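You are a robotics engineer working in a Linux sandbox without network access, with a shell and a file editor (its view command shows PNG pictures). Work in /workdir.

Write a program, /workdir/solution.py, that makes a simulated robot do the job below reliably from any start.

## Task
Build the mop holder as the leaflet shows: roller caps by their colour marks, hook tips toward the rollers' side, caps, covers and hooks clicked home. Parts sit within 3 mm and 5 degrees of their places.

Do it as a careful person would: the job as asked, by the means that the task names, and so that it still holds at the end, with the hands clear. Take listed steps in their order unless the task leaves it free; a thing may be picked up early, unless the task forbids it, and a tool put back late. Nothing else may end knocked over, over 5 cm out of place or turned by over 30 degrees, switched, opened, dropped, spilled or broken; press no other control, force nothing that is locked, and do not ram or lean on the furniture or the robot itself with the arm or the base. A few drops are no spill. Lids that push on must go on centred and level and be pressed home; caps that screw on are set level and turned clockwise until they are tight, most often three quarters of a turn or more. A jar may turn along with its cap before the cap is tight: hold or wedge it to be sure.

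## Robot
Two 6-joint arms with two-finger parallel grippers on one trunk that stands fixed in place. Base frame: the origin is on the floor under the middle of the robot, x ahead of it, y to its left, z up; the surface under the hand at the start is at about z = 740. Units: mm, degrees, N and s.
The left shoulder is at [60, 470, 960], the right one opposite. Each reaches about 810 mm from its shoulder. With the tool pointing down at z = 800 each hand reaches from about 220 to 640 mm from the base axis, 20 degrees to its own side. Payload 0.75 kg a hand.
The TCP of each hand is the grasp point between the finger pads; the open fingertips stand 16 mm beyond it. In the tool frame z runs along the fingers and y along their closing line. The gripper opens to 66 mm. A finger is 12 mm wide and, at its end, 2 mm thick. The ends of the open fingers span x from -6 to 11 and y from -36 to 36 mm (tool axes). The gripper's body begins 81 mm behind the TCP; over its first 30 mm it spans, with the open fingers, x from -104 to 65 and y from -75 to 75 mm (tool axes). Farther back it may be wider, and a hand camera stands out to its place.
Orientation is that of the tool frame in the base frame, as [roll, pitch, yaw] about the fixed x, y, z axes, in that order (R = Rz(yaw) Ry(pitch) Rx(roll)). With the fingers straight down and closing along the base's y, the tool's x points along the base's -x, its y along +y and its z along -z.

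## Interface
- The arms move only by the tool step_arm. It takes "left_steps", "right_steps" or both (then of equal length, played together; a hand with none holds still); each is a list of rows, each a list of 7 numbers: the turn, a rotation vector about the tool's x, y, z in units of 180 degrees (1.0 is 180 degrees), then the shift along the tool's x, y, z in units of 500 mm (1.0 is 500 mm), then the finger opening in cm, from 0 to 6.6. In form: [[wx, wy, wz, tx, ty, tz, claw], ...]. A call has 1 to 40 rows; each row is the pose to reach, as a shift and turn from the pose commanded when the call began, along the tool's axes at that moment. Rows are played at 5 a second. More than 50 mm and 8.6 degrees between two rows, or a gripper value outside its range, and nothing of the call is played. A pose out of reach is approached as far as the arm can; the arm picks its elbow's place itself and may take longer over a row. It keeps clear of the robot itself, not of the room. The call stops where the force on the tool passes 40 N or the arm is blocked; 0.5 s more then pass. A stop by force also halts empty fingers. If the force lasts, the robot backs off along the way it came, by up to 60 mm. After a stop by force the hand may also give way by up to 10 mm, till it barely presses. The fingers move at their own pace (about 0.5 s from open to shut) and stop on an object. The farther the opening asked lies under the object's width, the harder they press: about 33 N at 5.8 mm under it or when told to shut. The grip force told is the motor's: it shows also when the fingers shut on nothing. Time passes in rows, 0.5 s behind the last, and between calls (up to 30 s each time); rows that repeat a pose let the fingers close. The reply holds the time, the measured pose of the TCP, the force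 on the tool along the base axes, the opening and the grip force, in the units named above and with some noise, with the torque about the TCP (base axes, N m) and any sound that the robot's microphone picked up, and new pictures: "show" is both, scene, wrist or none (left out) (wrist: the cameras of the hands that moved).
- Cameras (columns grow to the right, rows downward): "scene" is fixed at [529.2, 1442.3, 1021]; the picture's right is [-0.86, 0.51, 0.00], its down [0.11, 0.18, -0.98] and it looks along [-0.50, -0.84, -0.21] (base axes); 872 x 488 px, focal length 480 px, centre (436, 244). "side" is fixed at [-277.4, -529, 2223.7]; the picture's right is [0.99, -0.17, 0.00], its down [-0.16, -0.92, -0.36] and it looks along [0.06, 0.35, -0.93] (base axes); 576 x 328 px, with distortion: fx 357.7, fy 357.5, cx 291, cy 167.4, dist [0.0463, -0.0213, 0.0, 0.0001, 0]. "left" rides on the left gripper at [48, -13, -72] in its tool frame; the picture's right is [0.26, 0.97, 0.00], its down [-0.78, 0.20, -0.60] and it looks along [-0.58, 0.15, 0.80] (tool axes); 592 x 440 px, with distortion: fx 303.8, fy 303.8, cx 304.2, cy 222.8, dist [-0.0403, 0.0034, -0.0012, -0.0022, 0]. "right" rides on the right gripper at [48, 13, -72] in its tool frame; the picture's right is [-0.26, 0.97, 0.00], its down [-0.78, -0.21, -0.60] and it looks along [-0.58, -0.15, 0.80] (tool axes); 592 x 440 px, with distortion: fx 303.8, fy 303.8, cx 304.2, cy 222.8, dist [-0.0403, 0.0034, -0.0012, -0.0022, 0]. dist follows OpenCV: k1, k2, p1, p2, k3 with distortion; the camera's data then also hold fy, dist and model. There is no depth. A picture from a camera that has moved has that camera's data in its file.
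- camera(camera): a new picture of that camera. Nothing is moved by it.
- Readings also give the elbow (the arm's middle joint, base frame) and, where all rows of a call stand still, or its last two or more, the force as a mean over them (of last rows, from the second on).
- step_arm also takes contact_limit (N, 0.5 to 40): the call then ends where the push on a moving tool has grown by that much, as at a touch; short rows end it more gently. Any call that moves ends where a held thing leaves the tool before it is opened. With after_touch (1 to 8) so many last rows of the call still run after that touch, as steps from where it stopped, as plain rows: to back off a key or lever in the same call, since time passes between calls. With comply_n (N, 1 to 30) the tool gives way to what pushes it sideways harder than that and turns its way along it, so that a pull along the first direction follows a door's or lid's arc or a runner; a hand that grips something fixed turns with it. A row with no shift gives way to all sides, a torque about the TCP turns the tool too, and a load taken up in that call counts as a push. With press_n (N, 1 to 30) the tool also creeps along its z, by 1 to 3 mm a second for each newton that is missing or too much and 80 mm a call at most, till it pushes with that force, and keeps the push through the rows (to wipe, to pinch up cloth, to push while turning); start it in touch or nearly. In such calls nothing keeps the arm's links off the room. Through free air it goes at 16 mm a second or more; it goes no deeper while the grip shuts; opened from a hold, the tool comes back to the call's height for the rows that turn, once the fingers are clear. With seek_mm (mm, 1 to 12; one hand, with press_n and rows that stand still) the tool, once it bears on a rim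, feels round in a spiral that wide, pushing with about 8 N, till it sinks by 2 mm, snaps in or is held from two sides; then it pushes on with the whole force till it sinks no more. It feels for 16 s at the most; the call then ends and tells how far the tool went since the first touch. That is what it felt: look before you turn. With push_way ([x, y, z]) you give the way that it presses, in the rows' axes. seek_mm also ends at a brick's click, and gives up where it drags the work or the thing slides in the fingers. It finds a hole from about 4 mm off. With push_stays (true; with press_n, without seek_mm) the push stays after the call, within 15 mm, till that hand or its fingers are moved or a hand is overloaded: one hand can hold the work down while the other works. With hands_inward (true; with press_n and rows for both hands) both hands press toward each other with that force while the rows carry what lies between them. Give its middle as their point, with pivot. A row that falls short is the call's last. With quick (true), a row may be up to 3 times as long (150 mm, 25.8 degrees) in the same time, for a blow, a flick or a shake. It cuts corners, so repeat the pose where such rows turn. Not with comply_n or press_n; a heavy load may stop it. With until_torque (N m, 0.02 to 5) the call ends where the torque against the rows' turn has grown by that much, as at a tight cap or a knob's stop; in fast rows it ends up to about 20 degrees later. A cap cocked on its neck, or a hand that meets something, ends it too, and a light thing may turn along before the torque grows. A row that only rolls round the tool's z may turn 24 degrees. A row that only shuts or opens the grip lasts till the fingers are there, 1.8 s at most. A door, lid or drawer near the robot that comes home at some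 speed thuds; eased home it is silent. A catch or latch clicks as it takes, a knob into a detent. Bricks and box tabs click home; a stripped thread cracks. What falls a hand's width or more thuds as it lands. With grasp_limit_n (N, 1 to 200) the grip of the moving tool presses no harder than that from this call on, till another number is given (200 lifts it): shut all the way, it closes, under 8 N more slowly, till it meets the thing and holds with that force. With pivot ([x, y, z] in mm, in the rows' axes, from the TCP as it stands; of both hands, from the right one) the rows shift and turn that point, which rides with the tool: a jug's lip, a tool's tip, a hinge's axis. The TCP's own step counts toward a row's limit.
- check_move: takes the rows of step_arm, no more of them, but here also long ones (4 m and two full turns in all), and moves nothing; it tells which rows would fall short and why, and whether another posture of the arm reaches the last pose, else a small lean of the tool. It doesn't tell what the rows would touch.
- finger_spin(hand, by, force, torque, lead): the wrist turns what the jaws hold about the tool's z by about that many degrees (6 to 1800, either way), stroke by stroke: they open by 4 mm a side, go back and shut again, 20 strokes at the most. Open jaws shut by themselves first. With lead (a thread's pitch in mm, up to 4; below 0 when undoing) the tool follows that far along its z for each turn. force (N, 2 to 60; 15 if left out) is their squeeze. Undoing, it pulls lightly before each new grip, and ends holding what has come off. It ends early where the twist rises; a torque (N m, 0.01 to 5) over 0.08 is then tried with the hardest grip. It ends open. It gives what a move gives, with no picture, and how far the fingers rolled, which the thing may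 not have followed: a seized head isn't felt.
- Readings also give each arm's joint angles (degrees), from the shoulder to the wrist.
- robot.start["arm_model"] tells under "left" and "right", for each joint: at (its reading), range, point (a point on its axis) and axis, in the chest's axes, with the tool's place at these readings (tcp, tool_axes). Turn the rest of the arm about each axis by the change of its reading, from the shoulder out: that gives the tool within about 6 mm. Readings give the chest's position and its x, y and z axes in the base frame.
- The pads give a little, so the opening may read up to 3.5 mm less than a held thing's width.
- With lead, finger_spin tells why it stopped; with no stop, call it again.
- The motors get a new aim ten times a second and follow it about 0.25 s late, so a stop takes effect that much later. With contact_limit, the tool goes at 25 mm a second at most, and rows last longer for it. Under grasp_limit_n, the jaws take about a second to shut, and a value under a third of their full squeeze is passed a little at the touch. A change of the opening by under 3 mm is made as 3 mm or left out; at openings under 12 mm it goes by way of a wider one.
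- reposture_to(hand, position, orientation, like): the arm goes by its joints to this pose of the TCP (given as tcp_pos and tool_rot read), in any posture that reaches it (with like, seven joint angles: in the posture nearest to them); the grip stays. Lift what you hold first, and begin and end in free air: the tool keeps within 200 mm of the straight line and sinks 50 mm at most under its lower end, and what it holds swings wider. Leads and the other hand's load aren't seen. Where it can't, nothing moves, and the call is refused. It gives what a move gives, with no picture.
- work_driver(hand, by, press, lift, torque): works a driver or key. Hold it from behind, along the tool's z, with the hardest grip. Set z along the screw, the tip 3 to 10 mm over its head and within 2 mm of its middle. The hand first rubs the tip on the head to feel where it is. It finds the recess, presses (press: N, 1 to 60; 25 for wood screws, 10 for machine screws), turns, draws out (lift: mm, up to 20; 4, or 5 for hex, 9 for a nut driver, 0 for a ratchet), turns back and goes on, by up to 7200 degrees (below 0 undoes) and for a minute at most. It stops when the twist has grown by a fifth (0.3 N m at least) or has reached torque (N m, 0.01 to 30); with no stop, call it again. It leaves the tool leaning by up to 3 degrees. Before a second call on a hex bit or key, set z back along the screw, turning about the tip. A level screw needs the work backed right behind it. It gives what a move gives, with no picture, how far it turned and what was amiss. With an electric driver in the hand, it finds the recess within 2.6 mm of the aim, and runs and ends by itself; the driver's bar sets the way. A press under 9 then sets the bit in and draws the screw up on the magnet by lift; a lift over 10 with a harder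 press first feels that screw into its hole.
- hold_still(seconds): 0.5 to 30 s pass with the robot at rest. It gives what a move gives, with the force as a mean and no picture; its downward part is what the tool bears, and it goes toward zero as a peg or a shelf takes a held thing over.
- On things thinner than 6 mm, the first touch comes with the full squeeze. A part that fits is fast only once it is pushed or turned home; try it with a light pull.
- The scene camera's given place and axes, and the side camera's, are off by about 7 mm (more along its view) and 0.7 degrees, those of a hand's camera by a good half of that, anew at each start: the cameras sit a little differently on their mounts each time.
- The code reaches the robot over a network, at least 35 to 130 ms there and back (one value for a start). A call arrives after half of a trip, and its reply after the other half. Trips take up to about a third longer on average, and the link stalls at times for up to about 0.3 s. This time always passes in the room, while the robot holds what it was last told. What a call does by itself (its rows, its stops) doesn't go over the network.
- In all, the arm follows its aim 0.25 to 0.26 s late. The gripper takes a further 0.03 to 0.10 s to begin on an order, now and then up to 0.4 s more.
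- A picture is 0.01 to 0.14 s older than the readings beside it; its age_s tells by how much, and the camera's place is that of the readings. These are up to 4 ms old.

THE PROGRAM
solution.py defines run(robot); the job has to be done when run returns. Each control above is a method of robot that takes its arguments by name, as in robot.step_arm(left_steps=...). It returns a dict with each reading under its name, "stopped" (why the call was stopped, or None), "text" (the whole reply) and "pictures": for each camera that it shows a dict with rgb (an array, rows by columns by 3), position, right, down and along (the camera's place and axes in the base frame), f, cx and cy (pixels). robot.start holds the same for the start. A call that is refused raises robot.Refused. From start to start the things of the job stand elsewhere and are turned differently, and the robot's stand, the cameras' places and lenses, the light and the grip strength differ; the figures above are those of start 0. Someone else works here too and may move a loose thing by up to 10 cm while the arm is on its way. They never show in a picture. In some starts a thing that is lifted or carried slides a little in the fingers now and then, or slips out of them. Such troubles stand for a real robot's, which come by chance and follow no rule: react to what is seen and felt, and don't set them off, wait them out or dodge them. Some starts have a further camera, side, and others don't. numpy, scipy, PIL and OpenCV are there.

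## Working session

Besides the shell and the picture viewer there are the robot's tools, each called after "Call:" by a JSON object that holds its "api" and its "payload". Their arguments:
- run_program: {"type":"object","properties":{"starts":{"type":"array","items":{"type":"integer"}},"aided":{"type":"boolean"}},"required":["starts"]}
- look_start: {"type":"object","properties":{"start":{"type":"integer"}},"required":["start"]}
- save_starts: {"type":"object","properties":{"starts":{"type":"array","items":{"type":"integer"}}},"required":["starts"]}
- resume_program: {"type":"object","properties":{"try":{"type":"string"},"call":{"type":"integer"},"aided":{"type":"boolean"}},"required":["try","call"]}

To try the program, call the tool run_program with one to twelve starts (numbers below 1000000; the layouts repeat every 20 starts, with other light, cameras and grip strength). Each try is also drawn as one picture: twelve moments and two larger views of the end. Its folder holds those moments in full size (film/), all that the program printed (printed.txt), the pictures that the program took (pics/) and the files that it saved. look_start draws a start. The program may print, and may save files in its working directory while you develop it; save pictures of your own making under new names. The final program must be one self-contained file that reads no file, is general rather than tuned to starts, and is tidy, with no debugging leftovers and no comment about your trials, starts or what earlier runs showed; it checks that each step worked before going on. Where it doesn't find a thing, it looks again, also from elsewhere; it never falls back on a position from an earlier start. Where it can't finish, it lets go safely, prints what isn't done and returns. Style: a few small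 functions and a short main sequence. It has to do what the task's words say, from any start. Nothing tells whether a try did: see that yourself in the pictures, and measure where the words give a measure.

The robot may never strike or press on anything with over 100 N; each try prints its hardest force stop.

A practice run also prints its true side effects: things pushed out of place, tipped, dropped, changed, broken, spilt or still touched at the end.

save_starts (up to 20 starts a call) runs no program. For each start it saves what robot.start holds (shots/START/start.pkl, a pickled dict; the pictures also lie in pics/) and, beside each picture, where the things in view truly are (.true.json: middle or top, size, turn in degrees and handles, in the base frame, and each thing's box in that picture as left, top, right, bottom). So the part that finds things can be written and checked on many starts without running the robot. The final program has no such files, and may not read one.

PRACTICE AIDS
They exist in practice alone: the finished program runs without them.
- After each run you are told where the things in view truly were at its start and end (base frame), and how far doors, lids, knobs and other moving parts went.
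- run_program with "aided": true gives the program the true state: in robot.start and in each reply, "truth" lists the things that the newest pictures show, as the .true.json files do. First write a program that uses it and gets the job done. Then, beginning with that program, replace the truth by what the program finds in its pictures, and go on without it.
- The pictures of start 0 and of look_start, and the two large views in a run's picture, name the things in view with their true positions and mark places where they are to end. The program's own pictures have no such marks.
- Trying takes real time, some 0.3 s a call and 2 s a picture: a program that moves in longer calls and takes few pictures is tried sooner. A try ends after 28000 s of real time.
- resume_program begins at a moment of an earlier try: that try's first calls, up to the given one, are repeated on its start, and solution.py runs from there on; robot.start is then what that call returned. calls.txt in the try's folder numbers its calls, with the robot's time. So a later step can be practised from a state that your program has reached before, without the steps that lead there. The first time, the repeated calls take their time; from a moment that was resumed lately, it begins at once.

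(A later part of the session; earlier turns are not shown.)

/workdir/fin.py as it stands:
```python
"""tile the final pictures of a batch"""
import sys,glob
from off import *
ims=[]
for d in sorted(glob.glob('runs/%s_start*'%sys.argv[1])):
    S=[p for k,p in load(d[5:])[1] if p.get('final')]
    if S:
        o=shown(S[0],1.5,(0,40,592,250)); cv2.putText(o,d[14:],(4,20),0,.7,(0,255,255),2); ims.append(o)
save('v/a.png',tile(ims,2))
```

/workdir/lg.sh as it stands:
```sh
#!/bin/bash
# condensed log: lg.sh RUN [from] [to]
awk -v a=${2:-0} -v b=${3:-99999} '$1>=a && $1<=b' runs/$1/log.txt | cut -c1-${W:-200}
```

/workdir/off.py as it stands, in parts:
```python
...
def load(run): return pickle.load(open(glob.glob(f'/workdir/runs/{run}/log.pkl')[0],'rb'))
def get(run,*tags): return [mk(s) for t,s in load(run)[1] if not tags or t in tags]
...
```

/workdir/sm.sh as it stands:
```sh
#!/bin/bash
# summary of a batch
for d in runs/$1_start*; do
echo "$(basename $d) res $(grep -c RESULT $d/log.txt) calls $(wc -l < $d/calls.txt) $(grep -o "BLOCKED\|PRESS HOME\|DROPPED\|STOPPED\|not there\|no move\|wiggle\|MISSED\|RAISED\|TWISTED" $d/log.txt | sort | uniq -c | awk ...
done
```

Call:
{"api": "run_program", "payload": {"starts": [204,205,206,208,209,210,212,213,216,207,215,201]}}

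```text
start 204: the program ran to its end; ended at 1256 s after 984 calls; force stops 0; side effects: none; picture: runs/031_start204/film.png
truly, at the start (base frame, mm): mop holder plate middle [553.0, -15.0, 763.0], turned 89.0 degrees; rubber roller middle [362.0, 371.0, 756.0], turned 172.0 degrees; rubber roller middle [380.0, 322.0, 756.0], turned 95.0 degrees; rubber roller middle [385.0, 273.0, 756.0], turned 95.0 degrees; rubber roller middle [436.0, 378.0, 756.0], turned 95.0 degrees; rubber roller middle [452.0, 328.0, 756.0], turned 57.0 degrees; rubber roller middle [445.0, 278.0, 756.0], turned 95.0 degrees; spirit level middle [376.0, -481.0, 747.0], turned -19.0 degrees; red roller cap middle [575.0, 390.0, 752.0], turned 95.0 degrees; red roller cap middle [515.0, 385.0, 752.0], turned 95.0 degrees; blue roller cap middle [626.0, 325.0, 752.0], turned -54.0 degrees; blue roller cap middle [524.0, 285.0, 752.0], turned 95.0 degrees; green roller cap middle [580.0, 340.0, 752.0], turned 95.0 degrees; green roller cap middle [542.0, 334.0, 752.0], turned 162.0 degrees; cloth hook middle [396.0, -335.0, 766.0], turned -84.0 degrees; cloth hook middle [396.0, -415.0, 766.0], turned -100.0 degrees
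truly, at the end (base frame, mm): mop holder plate middle [430.0, -25.0, 763.0], turned 90.0 degrees; rubber roller middle [419.0, 115.0, 764.0], turned 141.0 degrees; rubber roller middle [419.0, 65.0, 764.0], turned 34.0 degrees; rubber roller middle [419.0, 0.0, 764.0], turned 19.0 degrees; rubber roller middle [419.0, -50.0, 764.0], turned -41.0 degrees; rubber roller middle [418.0, -114.0, 764.0], turned -3.0 degrees; rubber roller middle [418.0, -165.0, 764.0], turned 53.0 degrees; spirit level middle [407.0, 33.0, 759.0], turned -90.0 degrees; red roller cap middle [418.0, -115.0, 784.0], turned 19.0 degrees; red roller cap middle [418.0, -165.0, 784.0], turned 19.0 degrees; blue roller cap middle [418.0, -50.0, 784.0], turned -129.0 degrees; blue roller cap middle [418.0, 0.0, 784.0], turned 65.0 degrees; green roller cap middle [419.0, 115.0, 784.0], turned 64.0 degrees; green roller cap middle [419.0, 65.0, 784.0], turned 132.0 degrees; cloth hook middle [457.0, -197.0, 774.0], turned 88.0 degrees; cloth hook middle [457.0, -82.0, 774.0], turned 90.0 degrees

start 205: the program ran to its end; ended at 1424 s after 1125 calls; force stops 0; side effects: none; picture: runs/031_start205/film.png
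truly, at the start (base frame, mm): mop holder plate middle [500.0, -80.0, 763.0], turned -89.0 degrees; rubber roller middle [340.0, 325.0, 756.0], turned 90.0 degrees; rubber roller middle [340.0, 275.0, 756.0], turned 90.0 degrees; rubber roller middle [296.0, 103.0, 752.0], turned 53.0 degrees; rubber roller middle [400.0, 325.0, 756.0], turned 90.0 degrees; rubber roller middle [400.0, 275.0, 756.0], turned 90.0 degrees; rubber roller middle [400.0, 225.0, 756.0], turned 90.0 degrees; spirit level middle [541.0, -456.0, 751.0], turned -28.0 degrees; red roller cap middle [530.0, 336.0, 752.0], turned 68.0 degrees; red roller cap middle [480.0, 325.0, 752.0], turned 90.0 degrees; blue roller cap middle [540.0, 225.0, 752.0], turned 90.0 degrees; blue roller cap middle [492.0, 173.0, 748.0], turned -108.0 degrees; green roller cap middle [586.0, 246.0, 752.0], turned -21.0 degrees; green roller cap middle [448.0, 288.0, 752.0], turned 11.0 degrees; cloth hook middle [341.0, -378.0, 755.0], turned 1.0 degrees; cloth hook middle [371.0, -491.0, 755.0], turned -28.0 degrees
truly, at the end (base frame, mm): mop holder plate middle [385.0, -94.0, 763.0], turned -89.0 degrees; rubber roller middle [400.0, -234.0, 764.0], turned 121.0 degrees; rubber roller middle [399.0, -184.0, 764.0], turned 122.0 degrees; rubber roller middle [395.0, 46.0, 764.0], turned 70.0 degrees; rubber roller middle [397.0, -119.0, 764.0], turned 61.0 degrees; rubber roller middle [396.0, -69.0, 764.0], turned -43.0 degrees; rubber roller middle [396.0, -4.0, 764.0], turned 17.0 degrees; spirit level middle [411.0, -152.0, 759.0], turned 91.0 degrees; red roller cap middle [396.0, -4.0, 784.0], turned -17.0 degrees; red roller cap middle [395.0, 46.0, 784.0], turned 62.0 degrees; blue roller cap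 middle [397.0, -69.0, 784.0], turned 17.0 degrees; blue roller cap middle [398.0, -119.0, 784.0], turned -17.0 degrees; green roller cap middle [400.0, -234.0, 784.0], turned -20.0 degrees; green roller cap middle [399.0, -184.0, 784.0], turned 58.0 degrees; cloth hook middle [360.0, -152.0, 774.0], turned -90.0 degrees; cloth hook middle [355.0, 78.0, 774.0], turned -88.0 degrees

start 206: the program ran to its end; ended at 1141 s after 870 calls; force stops 0; side effects: none; picture: runs/031_start206/film.png
truly, at the start (base frame, mm): mop holder plate middle [441.0, 31.0, 763.0], turned 91.0 degrees; rubber roller middle [307.0, 440.0, 756.0], turned 84.0 degrees; rubber roller middle [302.0, 390.0, 756.0], turned 84.0 degrees; rubber roller middle [297.0, 340.0, 756.0], turned 84.0 degrees; rubber roller middle [366.0, 434.0, 756.0], turned 84.0 degrees; rubber roller middle [362.0, 384.0, 756.0], turned 84.0 degrees; rubber roller middle [357.0, 335.0, 756.0], turned 84.0 degrees; spirit level middle [482.0, -291.0, 751.0], turned 18.0 degrees; red roller cap middle [463.0, 428.0, 752.0], turned -18.0 degrees; red roller cap middle [410.0, 422.0, 752.0], turned -91.0 degrees; blue roller cap middle [496.0, 321.0, 752.0], turned 84.0 degrees; blue roller cap middle [436.0, 327.0, 752.0], turned 84.0 degrees; green roller cap middle [543.0, 372.0, 752.0], turned -76.0 degrees; green roller cap middle [441.0, 377.0, 752.0], turned 84.0 degrees; cloth hook middle [311.0, -261.0, 755.0], turned 178.0 degrees; cloth hook middle [304.0, -342.0, 755.0], turned 167.0 degrees
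truly, at the end (base frame, mm): mop holder plate middle [369.0, 32.0, 763.0], turned 88.0 degrees; rubber roller middle [361.0, 123.0, 764.0], turned 21.0 degrees; rubber roller middle [358.0, 57.0, 764.0], turned 37.0 degrees; rubber roller middle [363.0, 172.0, 764.0], turned 22.0 degrees; rubber roller middle [356.0, 7.0, 764.0], turned 98.0 degrees; rubber roller middle [354.0, -58.0, 764.0], turned 142.0 degrees; rubber roller middle [352.0, -108.0, 764.0], turned 157.0 degrees; spirit level middle [348.0, 90.0, 759.0], turned 88.0 degrees; red roller cap middle [353.0, -57.0, 784.0], turned -21.0 degrees; red roller cap middle [351.0, -107.0, 784.0], turned -78.0 degrees; blue roller cap middle [358.0, 57.0, 784.0], turned 52.0 degrees; blue roller cap middle [356.0, 7.0, 784.0], turned 51.0 degrees; green roller cap middle [361.0, 122.0, 784.0], turned -110.0 degrees; green roller cap middle [363.0, 172.0, 784.0], turned 52.0 degrees; cloth hook middle [398.0, 88.0, 774.0], turned 87.0 degrees; cloth hook middle [403.0, 203.0, 774.0], turned 87.0 degrees

start 208: the program ran to its end; ended at 1180 s after 927 calls; force stops 0; side effects: none; picture: runs/031_start208/film.png
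truly, at the start (base frame, mm): mop holder plate middle [458.0, 36.0, 763.0], turned -118.0 degrees; rubber roller middle [312.0, 436.0, 756.0], turned -16.0 degrees; rubber roller middle [324.0, 384.0, 756.0], turned 89.0 degrees; rubber roller middle [350.0, 319.0, 756.0], turned -116.0 degrees; rubber roller middle [384.0, 434.0, 756.0], turned 89.0 degrees; rubber roller middle [420.0, 384.0, 756.0], turned 173.0 degrees; rubber roller middle [404.0, 330.0, 756.0], turned -40.0 degrees; spirit level middle [462.0, -433.0, 747.0], turned 148.0 degrees; red roller cap middle [565.0, 424.0, 752.0], turned 1.0 degrees; red roller cap middle [464.0, 433.0, 752.0], turned 89.0 degrees; blue roller cap middle [523.0, 332.0, 752.0], turned 89.0 degrees; blue roller cap middle [484.0, 311.0, 752.0], turned -93.0 degrees; green roller cap middle [524.0, 382.0, 752.0], turned 89.0 degrees; green roller cap middle [464.0, 383.0, 752.0], turned 89.0 degrees; cloth hook middle [348.0, -257.0, 755.0], turned 11.0 degrees; cloth hook middle [345.0, -400.0, 755.0], turned 35.0 degrees
truly, at the end (base frame, mm): mop holder plate middle [376.0, 27.0, 763.0], turned -88.0 degrees; rubber roller middle [393.0, -112.0, 764.0], turned -87.0 degrees; rubber roller middle [391.0, -63.0, 764.0], turned -87.0 degrees; rubber roller middle [389.0, 3.0, 764.0], turned -70.0 degrees; rubber roller middle [382.0, 168.0, 764.0], turned 46.0 degrees; rubber roller middle [387.0, 52.0, 764.0], turned 145.0 degrees; rubber roller middle [384.0, 117.0, 764.0], turned -68.0 degrees; spirit level middle [402.0, -29.0, 759.0], turned 92.0 degrees; red roller cap middle [384.0, 118.0, 784.0], turned -42.0 degrees; red roller cap middle [382.0, 168.0, 784.0], turned 46.0 degrees; blue roller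 cap middle [387.0, 53.0, 784.0], turned 61.0 degrees; blue roller cap middle [389.0, 3.0, 784.0], turned -157.0 degrees; green roller cap middle [392.0, -62.0, 784.0], turned -15.0 degrees; green roller cap middle [394.0, -112.0, 784.0], turned 35.0 degrees; cloth hook middle [351.0, -31.0, 774.0], turned -89.0 degrees; cloth hook middle [356.0, -146.0, 774.0], turned -89.0 degrees

start 209: the program ran to its end; ended at 1318 s after 1008 calls; force stops 0; side effects: none; picture: runs/031_start209/film.png
truly, at the start (base frame, mm): mop holder plate middle [533.0, -82.0, 763.0], turned -97.0 degrees; rubber roller middle [326.0, 337.0, 756.0], turned 91.0 degrees; rubber roller middle [326.0, 287.0, 756.0], turned 91.0 degrees; rubber roller middle [327.0, 237.0, 756.0], turned 91.0 degrees; rubber roller middle [394.0, 330.0, 756.0], turned -169.0 degrees; rubber roller middle [388.0, 269.0, 756.0], turned -18.0 degrees; rubber roller middle [361.0, 174.0, 752.0], turned -14.0 degrees; spirit level middle [529.0, -464.0, 751.0], turned 63.0 degrees; red roller cap middle [526.0, 339.0, 752.0], turned 91.0 degrees; red roller cap middle [466.0, 338.0, 752.0], turned 91.0 degrees; blue roller cap middle [569.0, 255.0, 752.0], turned 135.0 degrees; blue roller cap middle [494.0, 185.0, 748.0], turned 54.0 degrees; green roller cap middle [526.0, 289.0, 752.0], turned 91.0 degrees; green roller cap middle [466.0, 288.0, 752.0], turned 91.0 degrees; cloth hook middle [369.0, -389.0, 755.0], turned 39.0 degrees; cloth hook middle [352.0, -535.0, 751.0], turned -168.0 degrees
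truly, at the end (base frame, mm): mop holder plate middle [379.0, -64.0, 763.0], turned -90.0 degrees; rubber roller middle [392.0, -154.0, 764.0], turned 76.0 degrees; rubber roller middle [393.0, -204.0, 764.0], turned 31.0 degrees; rubber roller middle [391.0, -89.0, 764.0], turned -44.0 degrees; rubber roller middle [389.0, 76.0, 764.0], turned 161.0 degrees; rubber roller middle [391.0, -39.0, 764.0], turned -107.0 degrees; rubber roller middle [390.0, 26.0, 764.0], turned 1.0 degrees; spirit level middle [404.0, -122.0, 759.0], turned 90.0 degrees; red roller cap middle [390.0, 26.0, 784.0], turned 61.0 degrees; red roller cap middle [390.0, 76.0, 784.0], turned 61.0 degrees; blue roller cap middle [391.0, -39.0, 784.0], turned 91.0 degrees; blue roller cap middle [391.0, -89.0, 784.0], turned 70.0 degrees; green roller cap middle [392.0, -204.0, 784.0], turned 16.0 degrees; green roller cap middle [392.0, -154.0, 784.0], turned 31.0 degrees; cloth hook middle [351.0, 108.0, 774.0], turned -89.0 degrees; cloth hook middle [354.0, -237.0, 774.0], turned -91.0 degrees

start 210: the program ran to its end; ended at 1349 s after 1054 calls; force stops 0; side effects: none; picture: runs/031_start210/film.png
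truly, at the start (base frame, mm): mop holder plate middle [550.0, -15.0, 763.0], turned 78.0 degrees; rubber roller middle [409.0, 386.0, 756.0], turned 91.0 degrees; rubber roller middle [410.0, 336.0, 756.0], turned 91.0 degrees; rubber roller middle [410.0, 286.0, 756.0], turned 91.0 degrees; rubber roller middle [469.0, 387.0, 756.0], turned 91.0 degrees; rubber roller middle [470.0, 337.0, 756.0], turned 91.0 degrees; rubber roller middle [470.0, 287.0, 756.0], turned 91.0 degrees; spirit level middle [382.0, -369.0, 751.0], turned 142.0 degrees; red roller cap middle [593.0, 392.0, 752.0], turned -112.0 degrees; red roller cap middle [528.0, 408.0, 752.0], turned 72.0 degrees; blue roller cap middle [632.0, 277.0, 752.0], turned -40.0 degrees; blue roller cap middle [573.0, 288.0, 752.0], turned -14.0 degrees; green roller cap middle [610.0, 339.0, 752.0], turned 91.0 degrees; green roller cap middle [531.0, 329.0, 752.0], turned 137.0 degrees; cloth hook middle [446.0, -320.0, 755.0], turned -56.0 degrees; cloth hook middle [373.0, -428.0, 755.0], turned 107.0 degrees
truly, at the end (base frame, mm): mop holder plate middle [438.0, -18.0, 763.0], turned 89.0 degrees; rubber roller middle [428.0, 72.0, 764.0], turned 30.0 degrees; rubber roller middle [430.0, 123.0, 764.0], turned 60.0 degrees; rubber roller middle [426.0, -43.0, 764.0], turned 151.0 degrees; rubber roller middle [424.0, -108.0, 764.0], turned 30.0 degrees; rubber roller middle [423.0, -157.0, 764.0], turned 29.0 degrees; rubber roller middle [427.0, 7.0, 764.0], turned 120.0 degrees; spirit level middle [416.0, 40.0, 759.0], turned 89.0 degrees; red roller cap middle [423.0, -158.0, 784.0], turned -172.0 degrees; red roller cap middle [424.0, -108.0, 784.0], turned -94.0 degrees; blue roller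 cap middle [426.0, -43.0, 784.0], turned -56.0 degrees; blue roller cap middle [427.0, 7.0, 784.0], turned -45.0 degrees; green roller cap middle [430.0, 122.0, 784.0], turned 60.0 degrees; green roller cap middle [429.0, 72.0, 784.0], turned 106.0 degrees; cloth hook middle [469.0, 154.0, 774.0], turned 88.0 degrees; cloth hook middle [464.0, -76.0, 774.0], turned 88.0 degrees

start 212: the program ran to its end; ended at 1219 s after 969 calls; force stops 0; side effects: none; picture: runs/031_start212/film.png
truly, at the start (base frame, mm): mop holder plate middle [474.0, 8.0, 763.0], turned -99.0 degrees; rubber roller middle [270.0, 449.0, 756.0], turned -175.0 degrees; rubber roller middle [287.0, 388.0, 756.0], turned 91.0 degrees; rubber roller middle [310.0, 324.0, 756.0], turned -36.0 degrees; rubber roller middle [347.0, 438.0, 756.0], turned 91.0 degrees; rubber roller middle [347.0, 388.0, 756.0], turned 91.0 degrees; rubber roller middle [381.0, 334.0, 756.0], turned 155.0 degrees; spirit level middle [351.0, -431.0, 747.0], turned -129.0 degrees; red roller cap middle [487.0, 440.0, 752.0], turned 91.0 degrees; red roller cap middle [444.0, 413.0, 752.0], turned -41.0 degrees; blue roller cap middle [529.0, 336.0, 752.0], turned 163.0 degrees; blue roller cap middle [448.0, 333.0, 752.0], turned 151.0 degrees; green roller cap middle [526.0, 383.0, 752.0], turned 23.0 degrees; green roller cap middle [396.0, 387.0, 752.0], turned 117.0 degrees; cloth hook middle [308.0, -261.0, 755.0], turned -5.0 degrees; cloth hook middle [301.0, -349.0, 755.0], turned -172.0 degrees
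truly, at the end (base frame, mm): mop holder plate middle [373.0, 43.0, 763.0], turned -90.0 degrees; rubber roller middle [386.0, -97.0, 764.0], turned -99.0 degrees; rubber roller middle [385.0, 133.0, 764.0], turned 61.0 degrees; rubber roller middle [386.0, -47.0, 764.0], turned 161.0 degrees; rubber roller middle [385.0, 18.0, 764.0], turned -178.0 degrees; rubber roller middle [384.0, 183.0, 764.0], turned 62.0 degrees; rubber roller middle [385.0, 68.0, 764.0], turned 155.0 degrees; spirit level middle [398.0, -15.0, 759.0], turned 90.0 degrees; red roller cap middle [385.0, 183.0, 784.0], turned 47.0 degrees; red roller cap middle [385.0, 133.0, 784.0], turned -85.0 degrees; blue roller cap middle [385.0, 68.0, 784.0], turned 135.0 degrees; blue roller cap middle [385.0, 18.0, 784.0], turned 152.0 degrees; green roller cap middle [386.0, -47.0, 784.0], turned -82.0 degrees; green roller cap middle [386.0, -97.0, 784.0], turned -166.0 degrees; cloth hook middle [347.0, -15.0, 774.0], turned -92.0 degrees; cloth hook middle [347.0, -130.0, 774.0], turned -92.0 degrees

start 213: the program ran to its end; ended at 1255 s after 984 calls; force stops 0; side effects: none; picture: runs/031_start213/film.png
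truly, at the start (base frame, mm): mop holder plate middle [516.0, -27.0, 763.0], turned -88.0 degrees; rubber roller middle [340.0, 375.0, 756.0], turned 90.0 degrees; rubber roller middle [340.0, 325.0, 756.0], turned 90.0 degrees; rubber roller middle [344.0, 258.0, 756.0], turned -97.0 degrees; rubber roller middle [400.0, 375.0, 756.0], turned 90.0 degrees; rubber roller middle [434.0, 321.0, 756.0], turned -55.0 degrees; rubber roller middle [400.0, 275.0, 756.0], turned 90.0 degrees; spirit level middle [518.0, -348.0, 751.0], turned -153.0 degrees; red roller cap middle [584.0, 380.0, 752.0], turned -5.0 degrees; red roller cap middle [456.0, 388.0, 752.0], turned -90.0 degrees; blue roller cap middle [509.0, 228.0, 748.0], turned 151.0 degrees; blue roller cap middle [480.0, 275.0, 752.0], turned 90.0 degrees; green roller cap middle [540.0, 340.0, 752.0], turned -21.0 degrees; green roller cap middle [480.0, 325.0, 752.0], turned 90.0 degrees; cloth hook middle [345.0, -340.0, 755.0], turned 169.0 degrees; cloth hook middle [389.0, -389.0, 755.0], turned -77.0 degrees
truly, at the end (base frame, mm): mop holder plate middle [388.0, -24.0, 763.0], turned -89.0 degrees; rubber roller middle [401.0, -164.0, 764.0], turned 32.0 degrees; rubber roller middle [398.0, 117.0, 764.0], turned 75.0 degrees; rubber roller middle [400.0, -49.0, 764.0], turned -36.0 degrees; rubber roller middle [401.0, -114.0, 764.0], turned 31.0 degrees; rubber roller middle [399.0, 2.0, 764.0], turned -40.0 degrees; rubber roller middle [398.0, 67.0, 764.0], turned 60.0 degrees; spirit level middle [413.0, -81.0, 759.0], turned -89.0 degrees; red roller cap middle [398.0, 116.0, 784.0], turned -49.0 degrees; red roller cap middle [399.0, 66.0, 784.0], turned -60.0 degrees; blue roller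 cap middle [400.0, -49.0, 784.0], turned -178.0 degrees; blue roller cap middle [399.0, 1.0, 784.0], turned 60.0 degrees; green roller cap middle [401.0, -114.0, 784.0], turned -96.0 degrees; green roller cap middle [402.0, -164.0, 784.0], turned 15.0 degrees; cloth hook middle [362.0, -82.0, 774.0], turned -90.0 degrees; cloth hook middle [360.0, 33.0, 774.0], turned -89.0 degrees

start 216: the program ran to its end; ended at 1253 s after 1004 calls; force stops 0; side effects: none; picture: runs/031_start216/film.png
truly, at the start (base frame, mm): mop holder plate middle [541.0, -78.0, 763.0], turned -105.0 degrees; rubber roller middle [347.0, 306.0, 756.0], turned 92.0 degrees; rubber roller middle [349.0, 256.0, 756.0], turned 92.0 degrees; rubber roller middle [350.0, 206.0, 756.0], turned 92.0 degrees; rubber roller middle [407.0, 308.0, 756.0], turned 92.0 degrees; rubber roller middle [408.0, 258.0, 756.0], turned 92.0 degrees; rubber roller middle [436.0, 217.0, 756.0], turned 96.0 degrees; spirit level middle [451.0, -475.0, 751.0], turned 7.0 degrees; red roller cap middle [546.0, 314.0, 752.0], turned 92.0 degrees; red roller cap middle [477.0, 304.0, 752.0], turned -11.0 degrees; blue roller cap middle [591.0, 234.0, 752.0], turned 163.0 degrees; blue roller cap middle [490.0, 212.0, 752.0], turned 92.0 degrees; green roller cap middle [535.0, 277.0, 752.0], turned 97.0 degrees; green roller cap middle [488.0, 262.0, 752.0], turned 92.0 degrees; cloth hook middle [361.0, -362.0, 755.0], turned -12.0 degrees; cloth hook middle [387.0, -471.0, 755.0], turned 64.0 degrees
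truly, at the end (base frame, mm): mop holder plate middle [386.0, -80.0, 763.0], turned -89.0 degrees; rubber roller middle [399.0, -169.0, 764.0], turned 48.0 degrees; rubber roller middle [399.0, -104.0, 764.0], turned 78.0 degrees; rubber roller middle [398.0, -54.0, 764.0], turned -27.0 degrees; rubber roller middle [400.0, -219.0, 764.0], turned 34.0 degrees; rubber roller middle [395.0, 61.0, 764.0], turned 78.0 degrees; rubber roller middle [396.0, 11.0, 764.0], turned 68.0 degrees; spirit level middle [411.0, -137.0, 759.0], turned 91.0 degrees; red roller cap middle [396.0, 11.0, 784.0], turned 48.0 degrees; red roller cap middle [395.0, 61.0, 784.0], turned -40.0 degrees; blue roller cap middle [398.0, -104.0, 784.0], turned 103.0 degrees; blue roller cap middle [398.0, -54.0, 784.0], turned 18.0 degrees; green roller cap middle [400.0, -219.0, 784.0], turned 22.0 degrees; green roller cap middle [400.0, -169.0, 784.0], turned 42.0 degrees; cloth hook middle [362.0, -252.0, 774.0], turned -90.0 degrees; cloth hook middle [356.0, 93.0, 774.0], turned -89.0 degrees

start 207: the program ran to its end; ended at 1227 s after 946 calls; force stops 0; side effects: none; picture: runs/031_start207/film.png
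truly, at the start (base frame, mm): mop holder plate middle [573.0, 15.0, 763.0], turned -105.0 degrees; rubber roller middle [375.0, 429.0, 756.0], turned 90.0 degrees; rubber roller middle [375.0, 379.0, 756.0], turned 90.0 degrees; rubber roller middle [366.0, 276.0, 752.0], turned 57.0 degrees; rubber roller middle [435.0, 429.0, 756.0], turned 90.0 degrees; rubber roller middle [435.0, 379.0, 756.0], turned 90.0 degrees; rubber roller middle [441.0, 337.0, 756.0], turned 176.0 degrees; spirit level middle [600.0, -275.0, 751.0], turned 15.0 degrees; red roller cap middle [568.0, 450.0, 752.0], turned 179.0 degrees; red roller cap middle [515.0, 429.0, 752.0], turned 90.0 degrees; blue roller cap middle [610.0, 329.0, 752.0], turned 118.0 degrees; blue roller cap middle [499.0, 339.0, 752.0], turned -100.0 degrees; green roller cap middle [617.0, 385.0, 752.0], turned 97.0 degrees; green roller cap middle [515.0, 379.0, 752.0], turned 90.0 degrees; cloth hook middle [415.0, -321.0, 755.0], turned 141.0 degrees; cloth hook middle [378.0, -392.0, 755.0], turned -174.0 degrees
truly, at the end (base frame, mm): mop holder plate middle [421.0, 27.0, 763.0], turned -88.0 degrees; rubber roller middle [436.0, -63.0, 764.0], turned 31.0 degrees; rubber roller middle [429.0, 167.0, 764.0], turned 61.0 degrees; rubber roller middle [438.0, -113.0, 764.0], turned 58.0 degrees; rubber roller middle [434.0, 2.0, 764.0], turned 1.0 degrees; rubber roller middle [430.0, 117.0, 764.0], turned 61.0 degrees; rubber roller middle [432.0, 52.0, 764.0], turned 147.0 degrees; spirit level middle [447.0, -30.0, 759.0], turned 92.0 degrees; red roller cap middle [430.0, 117.0, 784.0], turned 44.0 degrees; red roller cap middle [429.0, 167.0, 784.0], turned 46.0 degrees; blue roller cap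 middle [432.0, 52.0, 784.0], turned 88.0 degrees; blue roller cap middle [434.0, 2.0, 784.0], turned -173.0 degrees; green roller cap middle [436.0, -63.0, 784.0], turned 22.0 degrees; green roller cap middle [437.0, -113.0, 784.0], turned 31.0 degrees; cloth hook middle [389.0, 198.0, 774.0], turned -89.0 degrees; cloth hook middle [400.0, -147.0, 774.0], turned -90.0 degrees

start 215: the program ran to its end; ended at 1285 s after 1018 calls; force stops 0; side effects: none; picture: runs/031_start215/film.png
truly, at the start (base frame, mm): mop holder plate middle [484.0, -84.0, 763.0], turned -76.0 degrees; rubber roller middle [340.0, 325.0, 756.0], turned 90.0 degrees; rubber roller middle [318.0, 284.0, 756.0], turned 93.0 degrees; rubber roller middle [328.0, 229.0, 756.0], turned 147.0 degrees; rubber roller middle [400.0, 325.0, 756.0], turned 90.0 degrees; rubber roller middle [400.0, 275.0, 756.0], turned 90.0 degrees; rubber roller middle [400.0, 225.0, 756.0], turned 90.0 degrees; spirit level middle [544.0, -439.0, 751.0], turned -139.0 degrees; red roller cap middle [573.0, 340.0, 752.0], turned -41.0 degrees; red roller cap middle [446.0, 334.0, 752.0], turned 67.0 degrees; blue roller cap middle [511.0, 174.0, 748.0], turned 179.0 degrees; blue roller cap middle [450.0, 204.0, 752.0], turned -6.0 degrees; green roller cap middle [566.0, 248.0, 752.0], turned -77.0 degrees; green roller cap middle [480.0, 275.0, 752.0], turned 90.0 degrees; cloth hook middle [356.0, -403.0, 755.0], turned -110.0 degrees; cloth hook middle [347.0, -482.0, 755.0], turned -173.0 degrees
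truly, at the end (base frame, mm): mop holder plate middle [388.0, -71.0, 763.0], turned -89.0 degrees; rubber roller middle [402.0, -161.0, 764.0], turned -29.0 degrees; rubber roller middle [403.0, -211.0, 764.0], turned 20.0 degrees; rubber roller middle [396.0, 69.0, 764.0], turned 133.0 degrees; rubber roller middle [400.0, -96.0, 764.0], turned 167.0 degrees; rubber roller middle [399.0, -46.0, 764.0], turned 121.0 degrees; rubber roller middle [397.0, 19.0, 764.0], turned 76.0 degrees; red roller cap middle [398.0, 19.0, 784.0], turned -99.0 degrees; red roller cap middle [397.0, 69.0, 784.0], turned 83.0 degrees; blue roller cap middle [400.0, -96.0, 784.0], turned 106.0 degrees; blue roller cap middle [399.0, -46.0, 784.0], turned 24.0 degrees; green roller cap middle [403.0, -211.0, 784.0], turned -121.0 degrees; green roller cap middle [402.0, -161.0, 784.0], turned 31.0 degrees; cloth hook middle [360.0, -14.0, 774.0], turned -90.0 degrees; cloth hook middle [365.0, -244.0, 774.0], turned -91.0 degrees; cloth hook middle [362.0, -129.0, 774.0], turned -89.0 degrees

start 201: the program ran to its end; ended at 1099 s after 853 calls; force stops 0; side effects: none; picture: runs/031_start201/film.png
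truly, at the start (base frame, mm): mop holder plate middle [548.0, 14.0, 763.0], turned -100.0 degrees; rubber roller middle [319.0, 407.0, 756.0], turned 63.0 degrees; rubber roller middle [340.0, 350.0, 756.0], turned 97.0 degrees; rubber roller middle [346.0, 301.0, 756.0], turned 97.0 degrees; rubber roller middle [422.0, 408.0, 756.0], turned 103.0 degrees; rubber roller middle [400.0, 358.0, 756.0], turned 97.0 degrees; rubber roller middle [406.0, 308.0, 756.0], turned 97.0 degrees; spirit level middle [535.0, -268.0, 751.0], turned -19.0 degrees; red roller cap middle [533.0, 424.0, 752.0], turned 97.0 degrees; red roller cap middle [473.0, 417.0, 752.0], turned 97.0 degrees; blue roller cap middle [511.0, 330.0, 752.0], turned -149.0 degrees; blue roller cap middle [466.0, 306.0, 752.0], turned 162.0 degrees; green roller cap middle [566.0, 383.0, 752.0], turned -136.0 degrees; green roller cap middle [482.0, 381.0, 752.0], turned -160.0 degrees; cloth hook middle [330.0, -292.0, 766.0], turned -82.0 degrees; cloth hook middle [333.0, -372.0, 766.0], turned -98.0 degrees
truly, at the end (base frame, mm): mop holder plate middle [378.0, 13.0, 763.0], turned -91.0 degrees; rubber roller middle [387.0, -127.0, 764.0], turned 61.0 degrees; rubber roller middle [393.0, 153.0, 764.0], turned 67.0 degrees; rubber roller middle [388.0, -78.0, 764.0], turned -66.0 degrees; rubber roller middle [389.0, -12.0, 764.0], turned -17.0 degrees; rubber roller middle [392.0, 102.0, 764.0], turned 66.0 degrees; rubber roller middle [390.0, 37.0, 764.0], turned 55.0 degrees; spirit level middle [401.0, -45.0, 759.0], turned 89.0 degrees; red roller cap middle [393.0, 153.0, 784.0], turned 52.0 degrees; red roller cap middle [392.0, 103.0, 784.0], turned 52.0 degrees; blue roller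 cap middle [390.0, 38.0, 784.0], turned 179.0 degrees; blue roller cap middle [389.0, -12.0, 784.0], turned 177.0 degrees; green roller cap middle [388.0, -77.0, 784.0], turned 119.0 degrees; green roller cap middle [387.0, -127.0, 784.0], turned 124.0 degrees; cloth hook middle [355.0, 186.0, 774.0], turned -90.0 degrees; cloth hook middle [352.0, 71.0, 774.0], turned -93.0 degrees
```

```bash
cd /workdir; ./sm.sh 031; for d in runs/031_start*; do echo -n "$(basename $d) snaps $(grep -c 'heard.*snap' $d/log.txt) other: $(grep heard $d/log.txt | grep -v snap | awk '{print $1,$3}' | tr '\n' ' ') SLID $(grep -c SLID $d/log.txt)"; echo; done; python3 fin.py 031
```

```text
031_start201 res 19 calls 853  wiggle=6  
031_start204 res 19 calls 984  PRESS HOME=1  wiggle=5  
031_start205 res 19 calls 1125  PRESS HOME=3  no move=4  not there=3  wiggle=7  
031_start206 res 19 calls 870  not there=2  wiggle=3  
031_start207 res 19 calls 946  PRESS HOME=1  wiggle=4  
031_start208 res 19 calls 927  PRESS HOME=1  RAISED=1  wiggle=4  
031_start209 res 19 calls 1008  wiggle=6  
031_start210 res 19 calls 1054  MISSED=6  PRESS HOME=1  no move=10  not there=2  wiggle=1  
031_start212 res 19 calls 969  MISSED=1  PRESS HOME=2  wiggle=5  
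031_start213 res 19 calls 984  STOPPED=1  no move=3  not there=3  wiggle=5  
031_start215 res 19 calls 1018  wiggle=4  
031_start216 res 19 calls 1004  wiggle=4  
031_start201 snaps 12 other:  SLID 5
031_start204 snaps 12 other:  SLID 2
031_start205 snaps 12 other:  SLID 2
031_start206 snaps 12 other:  SLID 0
031_start207 snaps 12 other:  SLID 0
031_start208 snaps 12 other:  SLID 0
031_start209 snaps 12 other:  SLID 4
031_start210 snaps 12 other:  SLID 2
031_start212 snaps 12 other:  SLID 1
031_start213 snaps 12 other:  SLID 0
031_start215 snaps 12 other:  SLID 0
031_start216 snaps 12 other:  SLID 4
```

View /workdir/v/a.png

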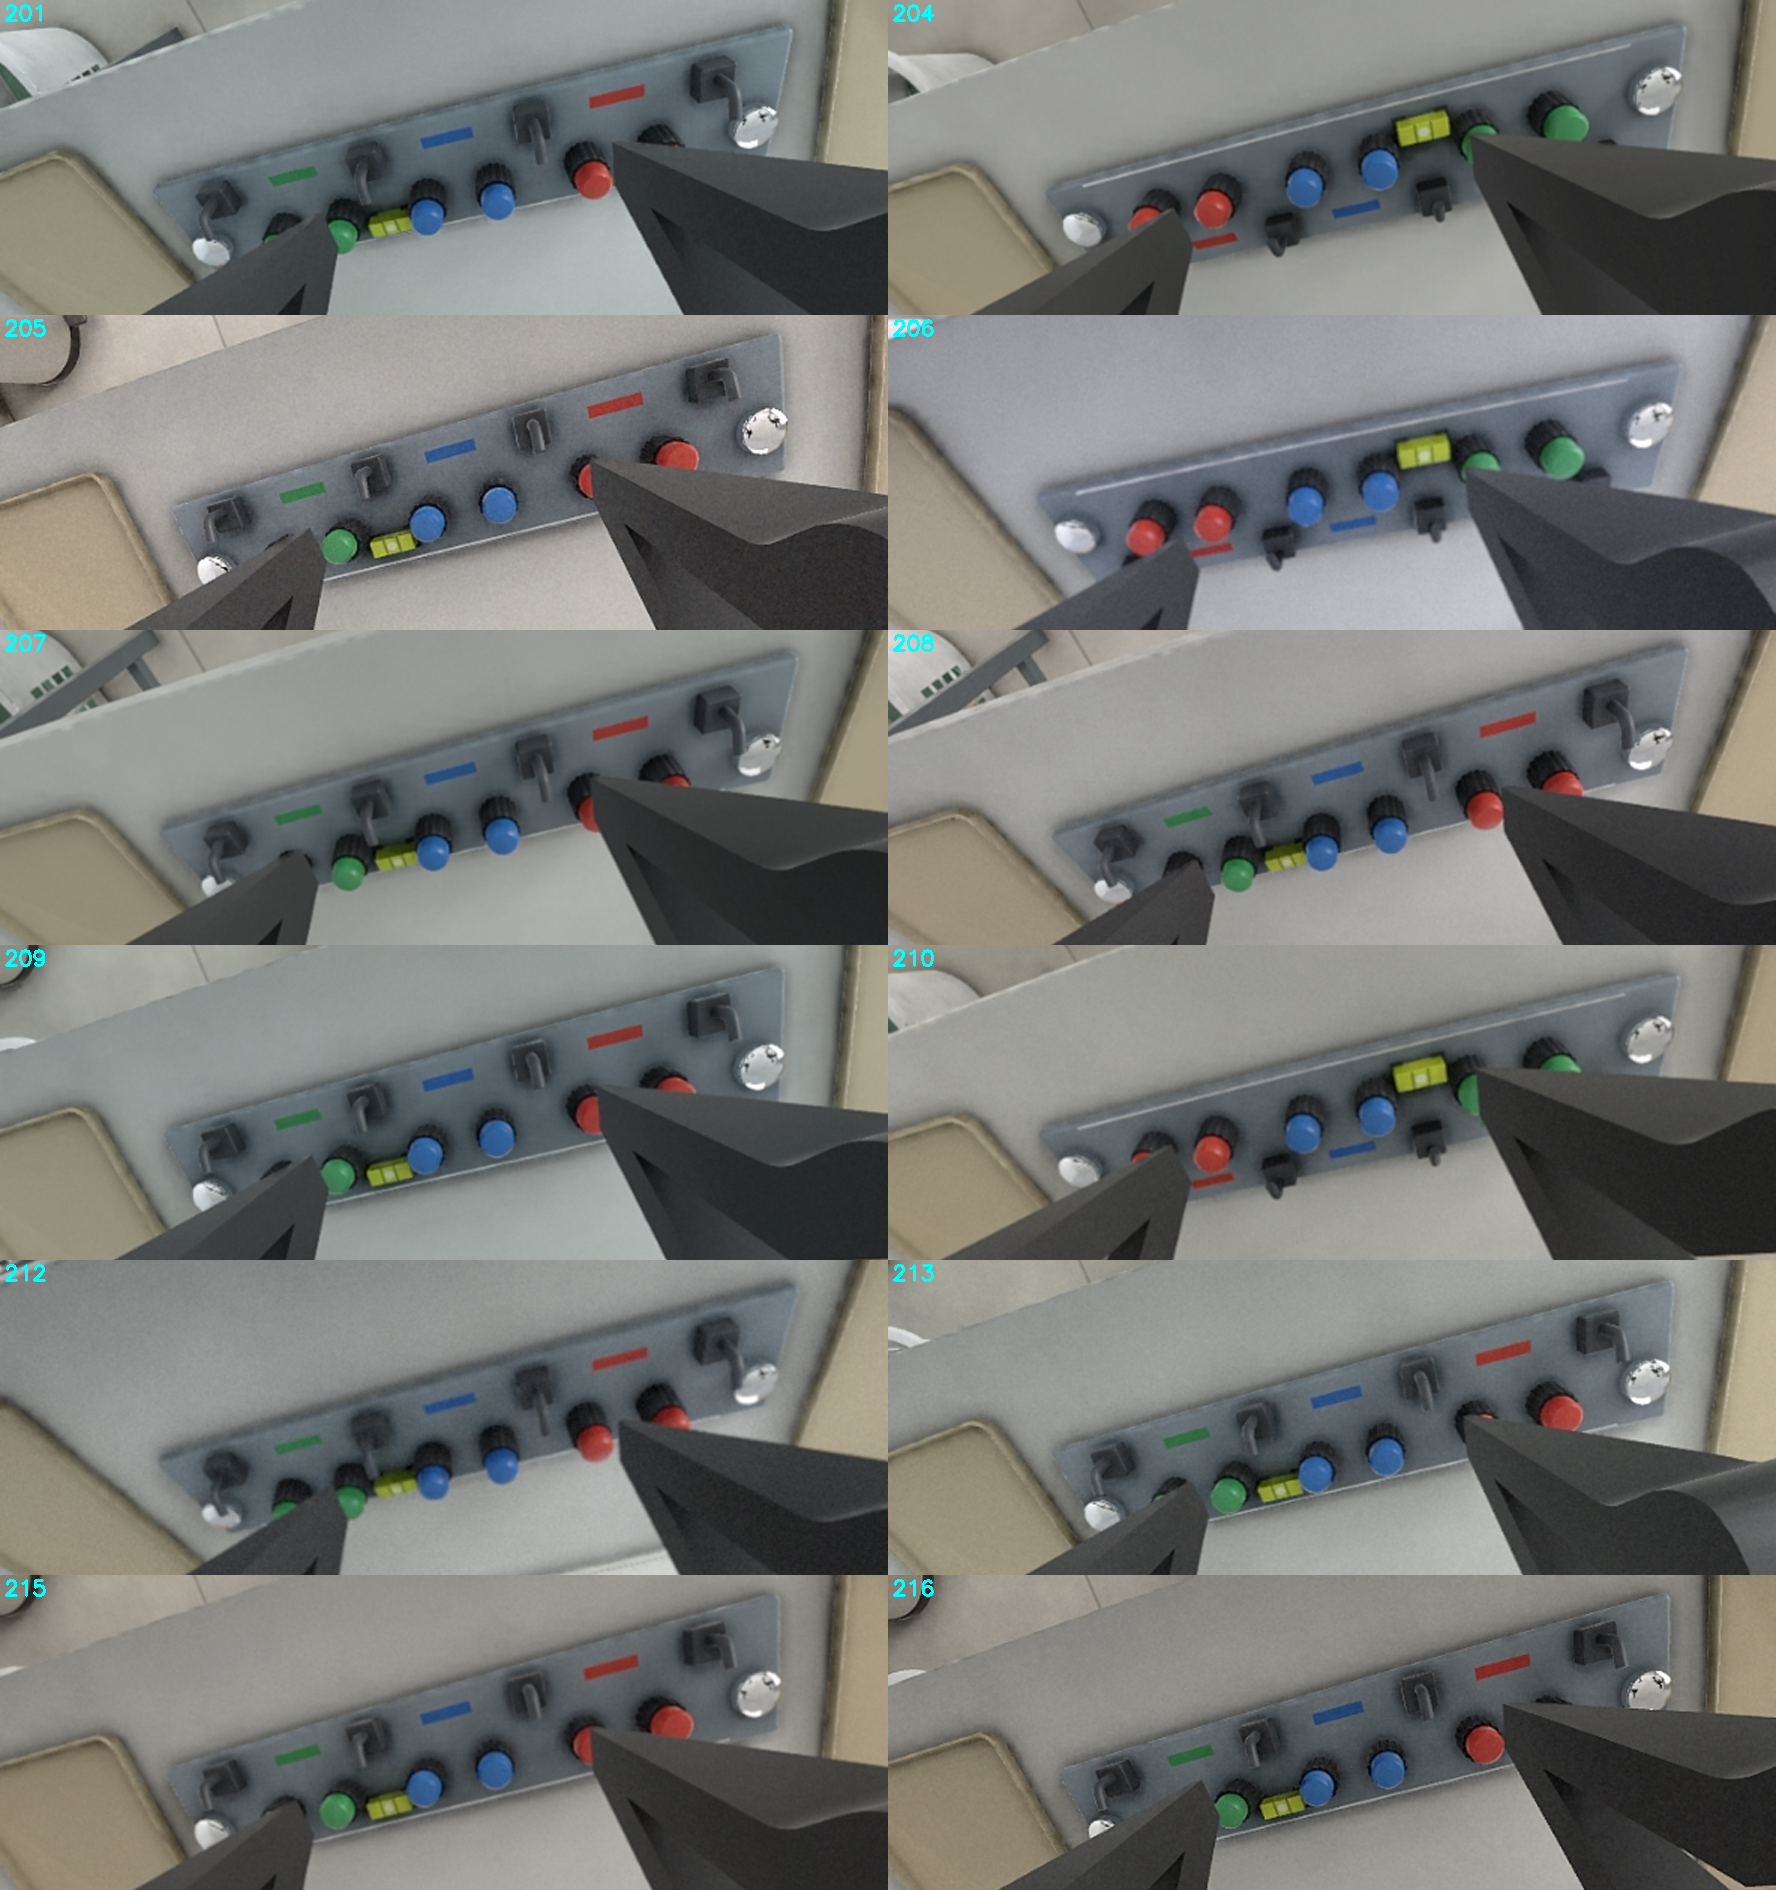

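```bash
cd /workdir && grep -B4 -A1 "MISSED" runs/031_start210/log.txt | grep -v "lower\|push\| plate \|in hand" | cut -c1-190; echo; grep -B4 -A3 "MISSED" runs/031_start212/log.txt | cut -c1-190; echo; grep -B5 -A5 STOPPED runs/031_start213/log.txt | cut -c1-190
```

```text
 749    RESULT hook ok
 749 hook [ 57.5 -28. ] right cost 86.3 from [ 458.2 -468.   751.2] to [356.    0.  744.4]  lean -21.9 42.0 yaw -2.3 0.0
 752    sees ho_(464,-469)60/98 co(579,-432)69/89
 759    pick [1.4 0.1 6. ] excess -20.0 
 759    MISSED
 763    sees ho_(465,-469)63/98 co(580,-432)72/87
 763 hook [ 57.5 -28. ] right cost 118.2 from [ 457.3 -469.   751. ] to [356.    0.  744.4]  lean -22.0 42.0 yaw -1.7 0.0
 765    sees ho_(464,-469)57/98 co(582,-432)93/77
 771    pick [ 2.2 -0.6  5.6] excess -20.0 
 771    MISSED
 775    sees ho_(465,-469)63/98 co(582,-432)95/80
 775 hook [ 57.5 -28. ] right cost 148.2 from [ 457.3 -469.   750.8] to [356.    0.  744.4]  lean -22.0 42.0 yaw -1.7 0.0
 777    sees ho_(464,-469)57/98 co(580,-432)70/89
 783    pick [2.  0.2 6.1] excess -20.0 
 783    MISSED
 787    sees ho_(465,-469)63/98 co(580,-432)77/88
 787 hook [ 57.5 -28. ] right cost 178.2 from [ 457.  -468.8  751. ] to [356.    0.  744.4]  lean -22.0 42.0 yaw -1.8 0.0
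 789    sees ho_(464,-468)64/98 co(582,-431)93/78
 795    pick [2.  0.2 6.3] excess -20.0 
 795    MISSED
 799    sees ho_(464,-469)59/98 co(583,-432)91/79
 799 hook [ 57.5 -28. ] right cost 189.3 from [ 456.9 -469.2  751. ] to [ 411.  -342.   754.5]  lean -10.0 -10.0 yaw -1.5 -1.5
 802    sees ho_(465,-469)67/97 co(583,-432)87/74
 808    pick [ 2.5 -0.2  4.8] excess -20.0 
 808    MISSED
 812    sees ho_(465,-469)58/97 co(582,-431)78/84
 812 hook [ 57.5 -28. ] right cost 191.0 from [ 457.2 -468.9  751.4] to [ 411.  -342.   754.5]  lean 10.0 10.0 yaw -1.6 -1.6
 815    sees ho_(465,-468)80/98
 822    pick [2.7 0.1 5.1] excess -20.0 
 822    MISSED
 826    sees ho_(465,-468)83/98 co(586,-431)85/78?

 918    RESULT cover ok
 918 cover [205.  12.] right cost 1.0 from [ 464.6 -427.7  740.5] to [ 381.  -159.5  752. ] FINAL lean 0.0 0.0 yaw 0.0 45.1
 922    sees co(466,-424)95/85
 927    pick [5.6 1.1 8.5] excess -27.0 
 927    MISSED
 931    sees co(465,-423)99/89
 931 cover [205.  12.] right cost 1.4 from [ 465.5 -423.9  742.6] to [ 381.  -159.5  752. ] FINAL lean -9.9 -10.0 yaw 60.0 60.1
 934    sees co(464,-424)99/91

 756       push 11 [-0.1  0.5 -1.1] [4.8, -7.5, 17.8]
 761    plate 342 0.83 [387.  -26.5 -89.7] [-0.  -0.6 -0. ]
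 761    RESULT hook ok
 761 hook [ 57.5 -28. ] right cost 49.1 from [ 362.5 -347.8  755.2] to [299.  -36.  744.4]  lean -30.2 34.0 yaw 171.3 120.0
 765    sees ho_(357,-347)94/97
 766 STOPPED right None [ 346.9 -345.8  782.2]
 770    pick [0.3 0.6 0.8] excess 1.4 
 773    in hand 79 0.83 0.63 0.16 0.15 0.42 0.42 0.48 [ 0.7 -0.3 -0.7  0.  -0.2 -0. ] 
 775       lower [-1.3  0.9  8.8] 0.1 [-0.1, -0.4, 1.3]
 776       lower [ 0.  -0.4  2.5] 0.0 [-1.3, -1.4, 1.6]
 777       lower [1.3 0.9 3. ] 1.8 [-0.6, -0.4, 2.4]
```

```bash
cd /workdir && W=170 ./lg.sh 031_start210 812 900 | grep -v "lower\|push\| plate \|in hand" | head -30; python3 off.py 031_start210 752 763 815 826-834 031_start212 922 931; python3 - <<'E'
from off import *
log=load('031_start212')[0]
for n in range(921,928):
    c,kw,r=log[n]; print(n+1,c,r.get('right_tcp_pos'),r.get('right_force'),r.get('right_gripper_width'),r.get('stopped'))
E
```

```text
 812    sees ho_(465,-469)58/97 co(582,-431)78/84
 812 hook [ 57.5 -28. ] right cost 191.0 from [ 457.2 -468.9  751.4] to [ 411.  -342.   754.5]  lean 10.0 10.0 yaw -1.6 -1.6
 815    sees ho_(465,-468)80/98
 822    pick [2.7 0.1 5.1] excess -20.0 
 822    MISSED
 826    sees ho_(465,-468)83/98 co(586,-431)85/78?
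 826 hook [ 57.5 -28. ] right cost 208.2 from [ 457.5 -468.8  751.3] to [356.    0.  744.4]  lean -21.9 42.0 yaw -1.6 0.0
 829    sees ho_(465,-469)56/98 co(586,-431)92/78
 835    pick [-1.8 -0.7 -1. ] excess 1.4 
 844    down 1.2
 848    sees ho(352,0)95/59?
 848 hook [ 57.5 -28. ] left cost 12.2 from [356.   0. 740.] to [471.6  42.  752. ] FINAL lean 25.0 25.0 yaw 0.0 -90.7
 852    sees ho(352,0)88/85
 852    not there
 852 hook [ 57.5 -28. ] left cost 11.2 from [352.6  -0.3 740.4] to [471.6  42.  752. ] FINAL lean 25.1 25.0 yaw -91.4 -90.7
 855    sees ho(352,0)99/98
 855    not there
 855 hook [ 57.5 -28. ] left cost 25.4 from [353.    0.1 740.7] to [471.6  42.  752. ] FINAL lean 10.0 10.0 yaw -1.7 -90.7
 858    sees ho(352,0)98/96
 865    pick [-1.   1.6 -1.6] excess 1.3 
 882    heard snap
 887    RESULT hook ok
 887 no move for hook
 889    sees 
 889 no move for hook
 891    sees 
 891 no move for hook
 893    sees 
 893 no move for hook
 895    sees 
922 camera None None None None
923 step_arm [474.1, -429.2, 790.5] [-5.2, -0.4, 2.1] 35.9 None
924 step_arm [476.7, -427.3, 768.8] [-3.4, -0.8, 15.6] 35.9 None
925 step_arm [477.8, -427.1, 768.4] [-3.7, -0.5, 27.0] 35.9 None
926 step_arm [477.9, -427.1, 768.4] [-5.2, -0.5, 27.7] 35.9 None
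927 step_arm [478.1, -427.1, 768.4] [-5.0, 0.5, 26.7] 35.9 None
928 step_arm [478.2, -427.1, 768.5] [-3.9, -0.1, 26.2] 35.9 None
```

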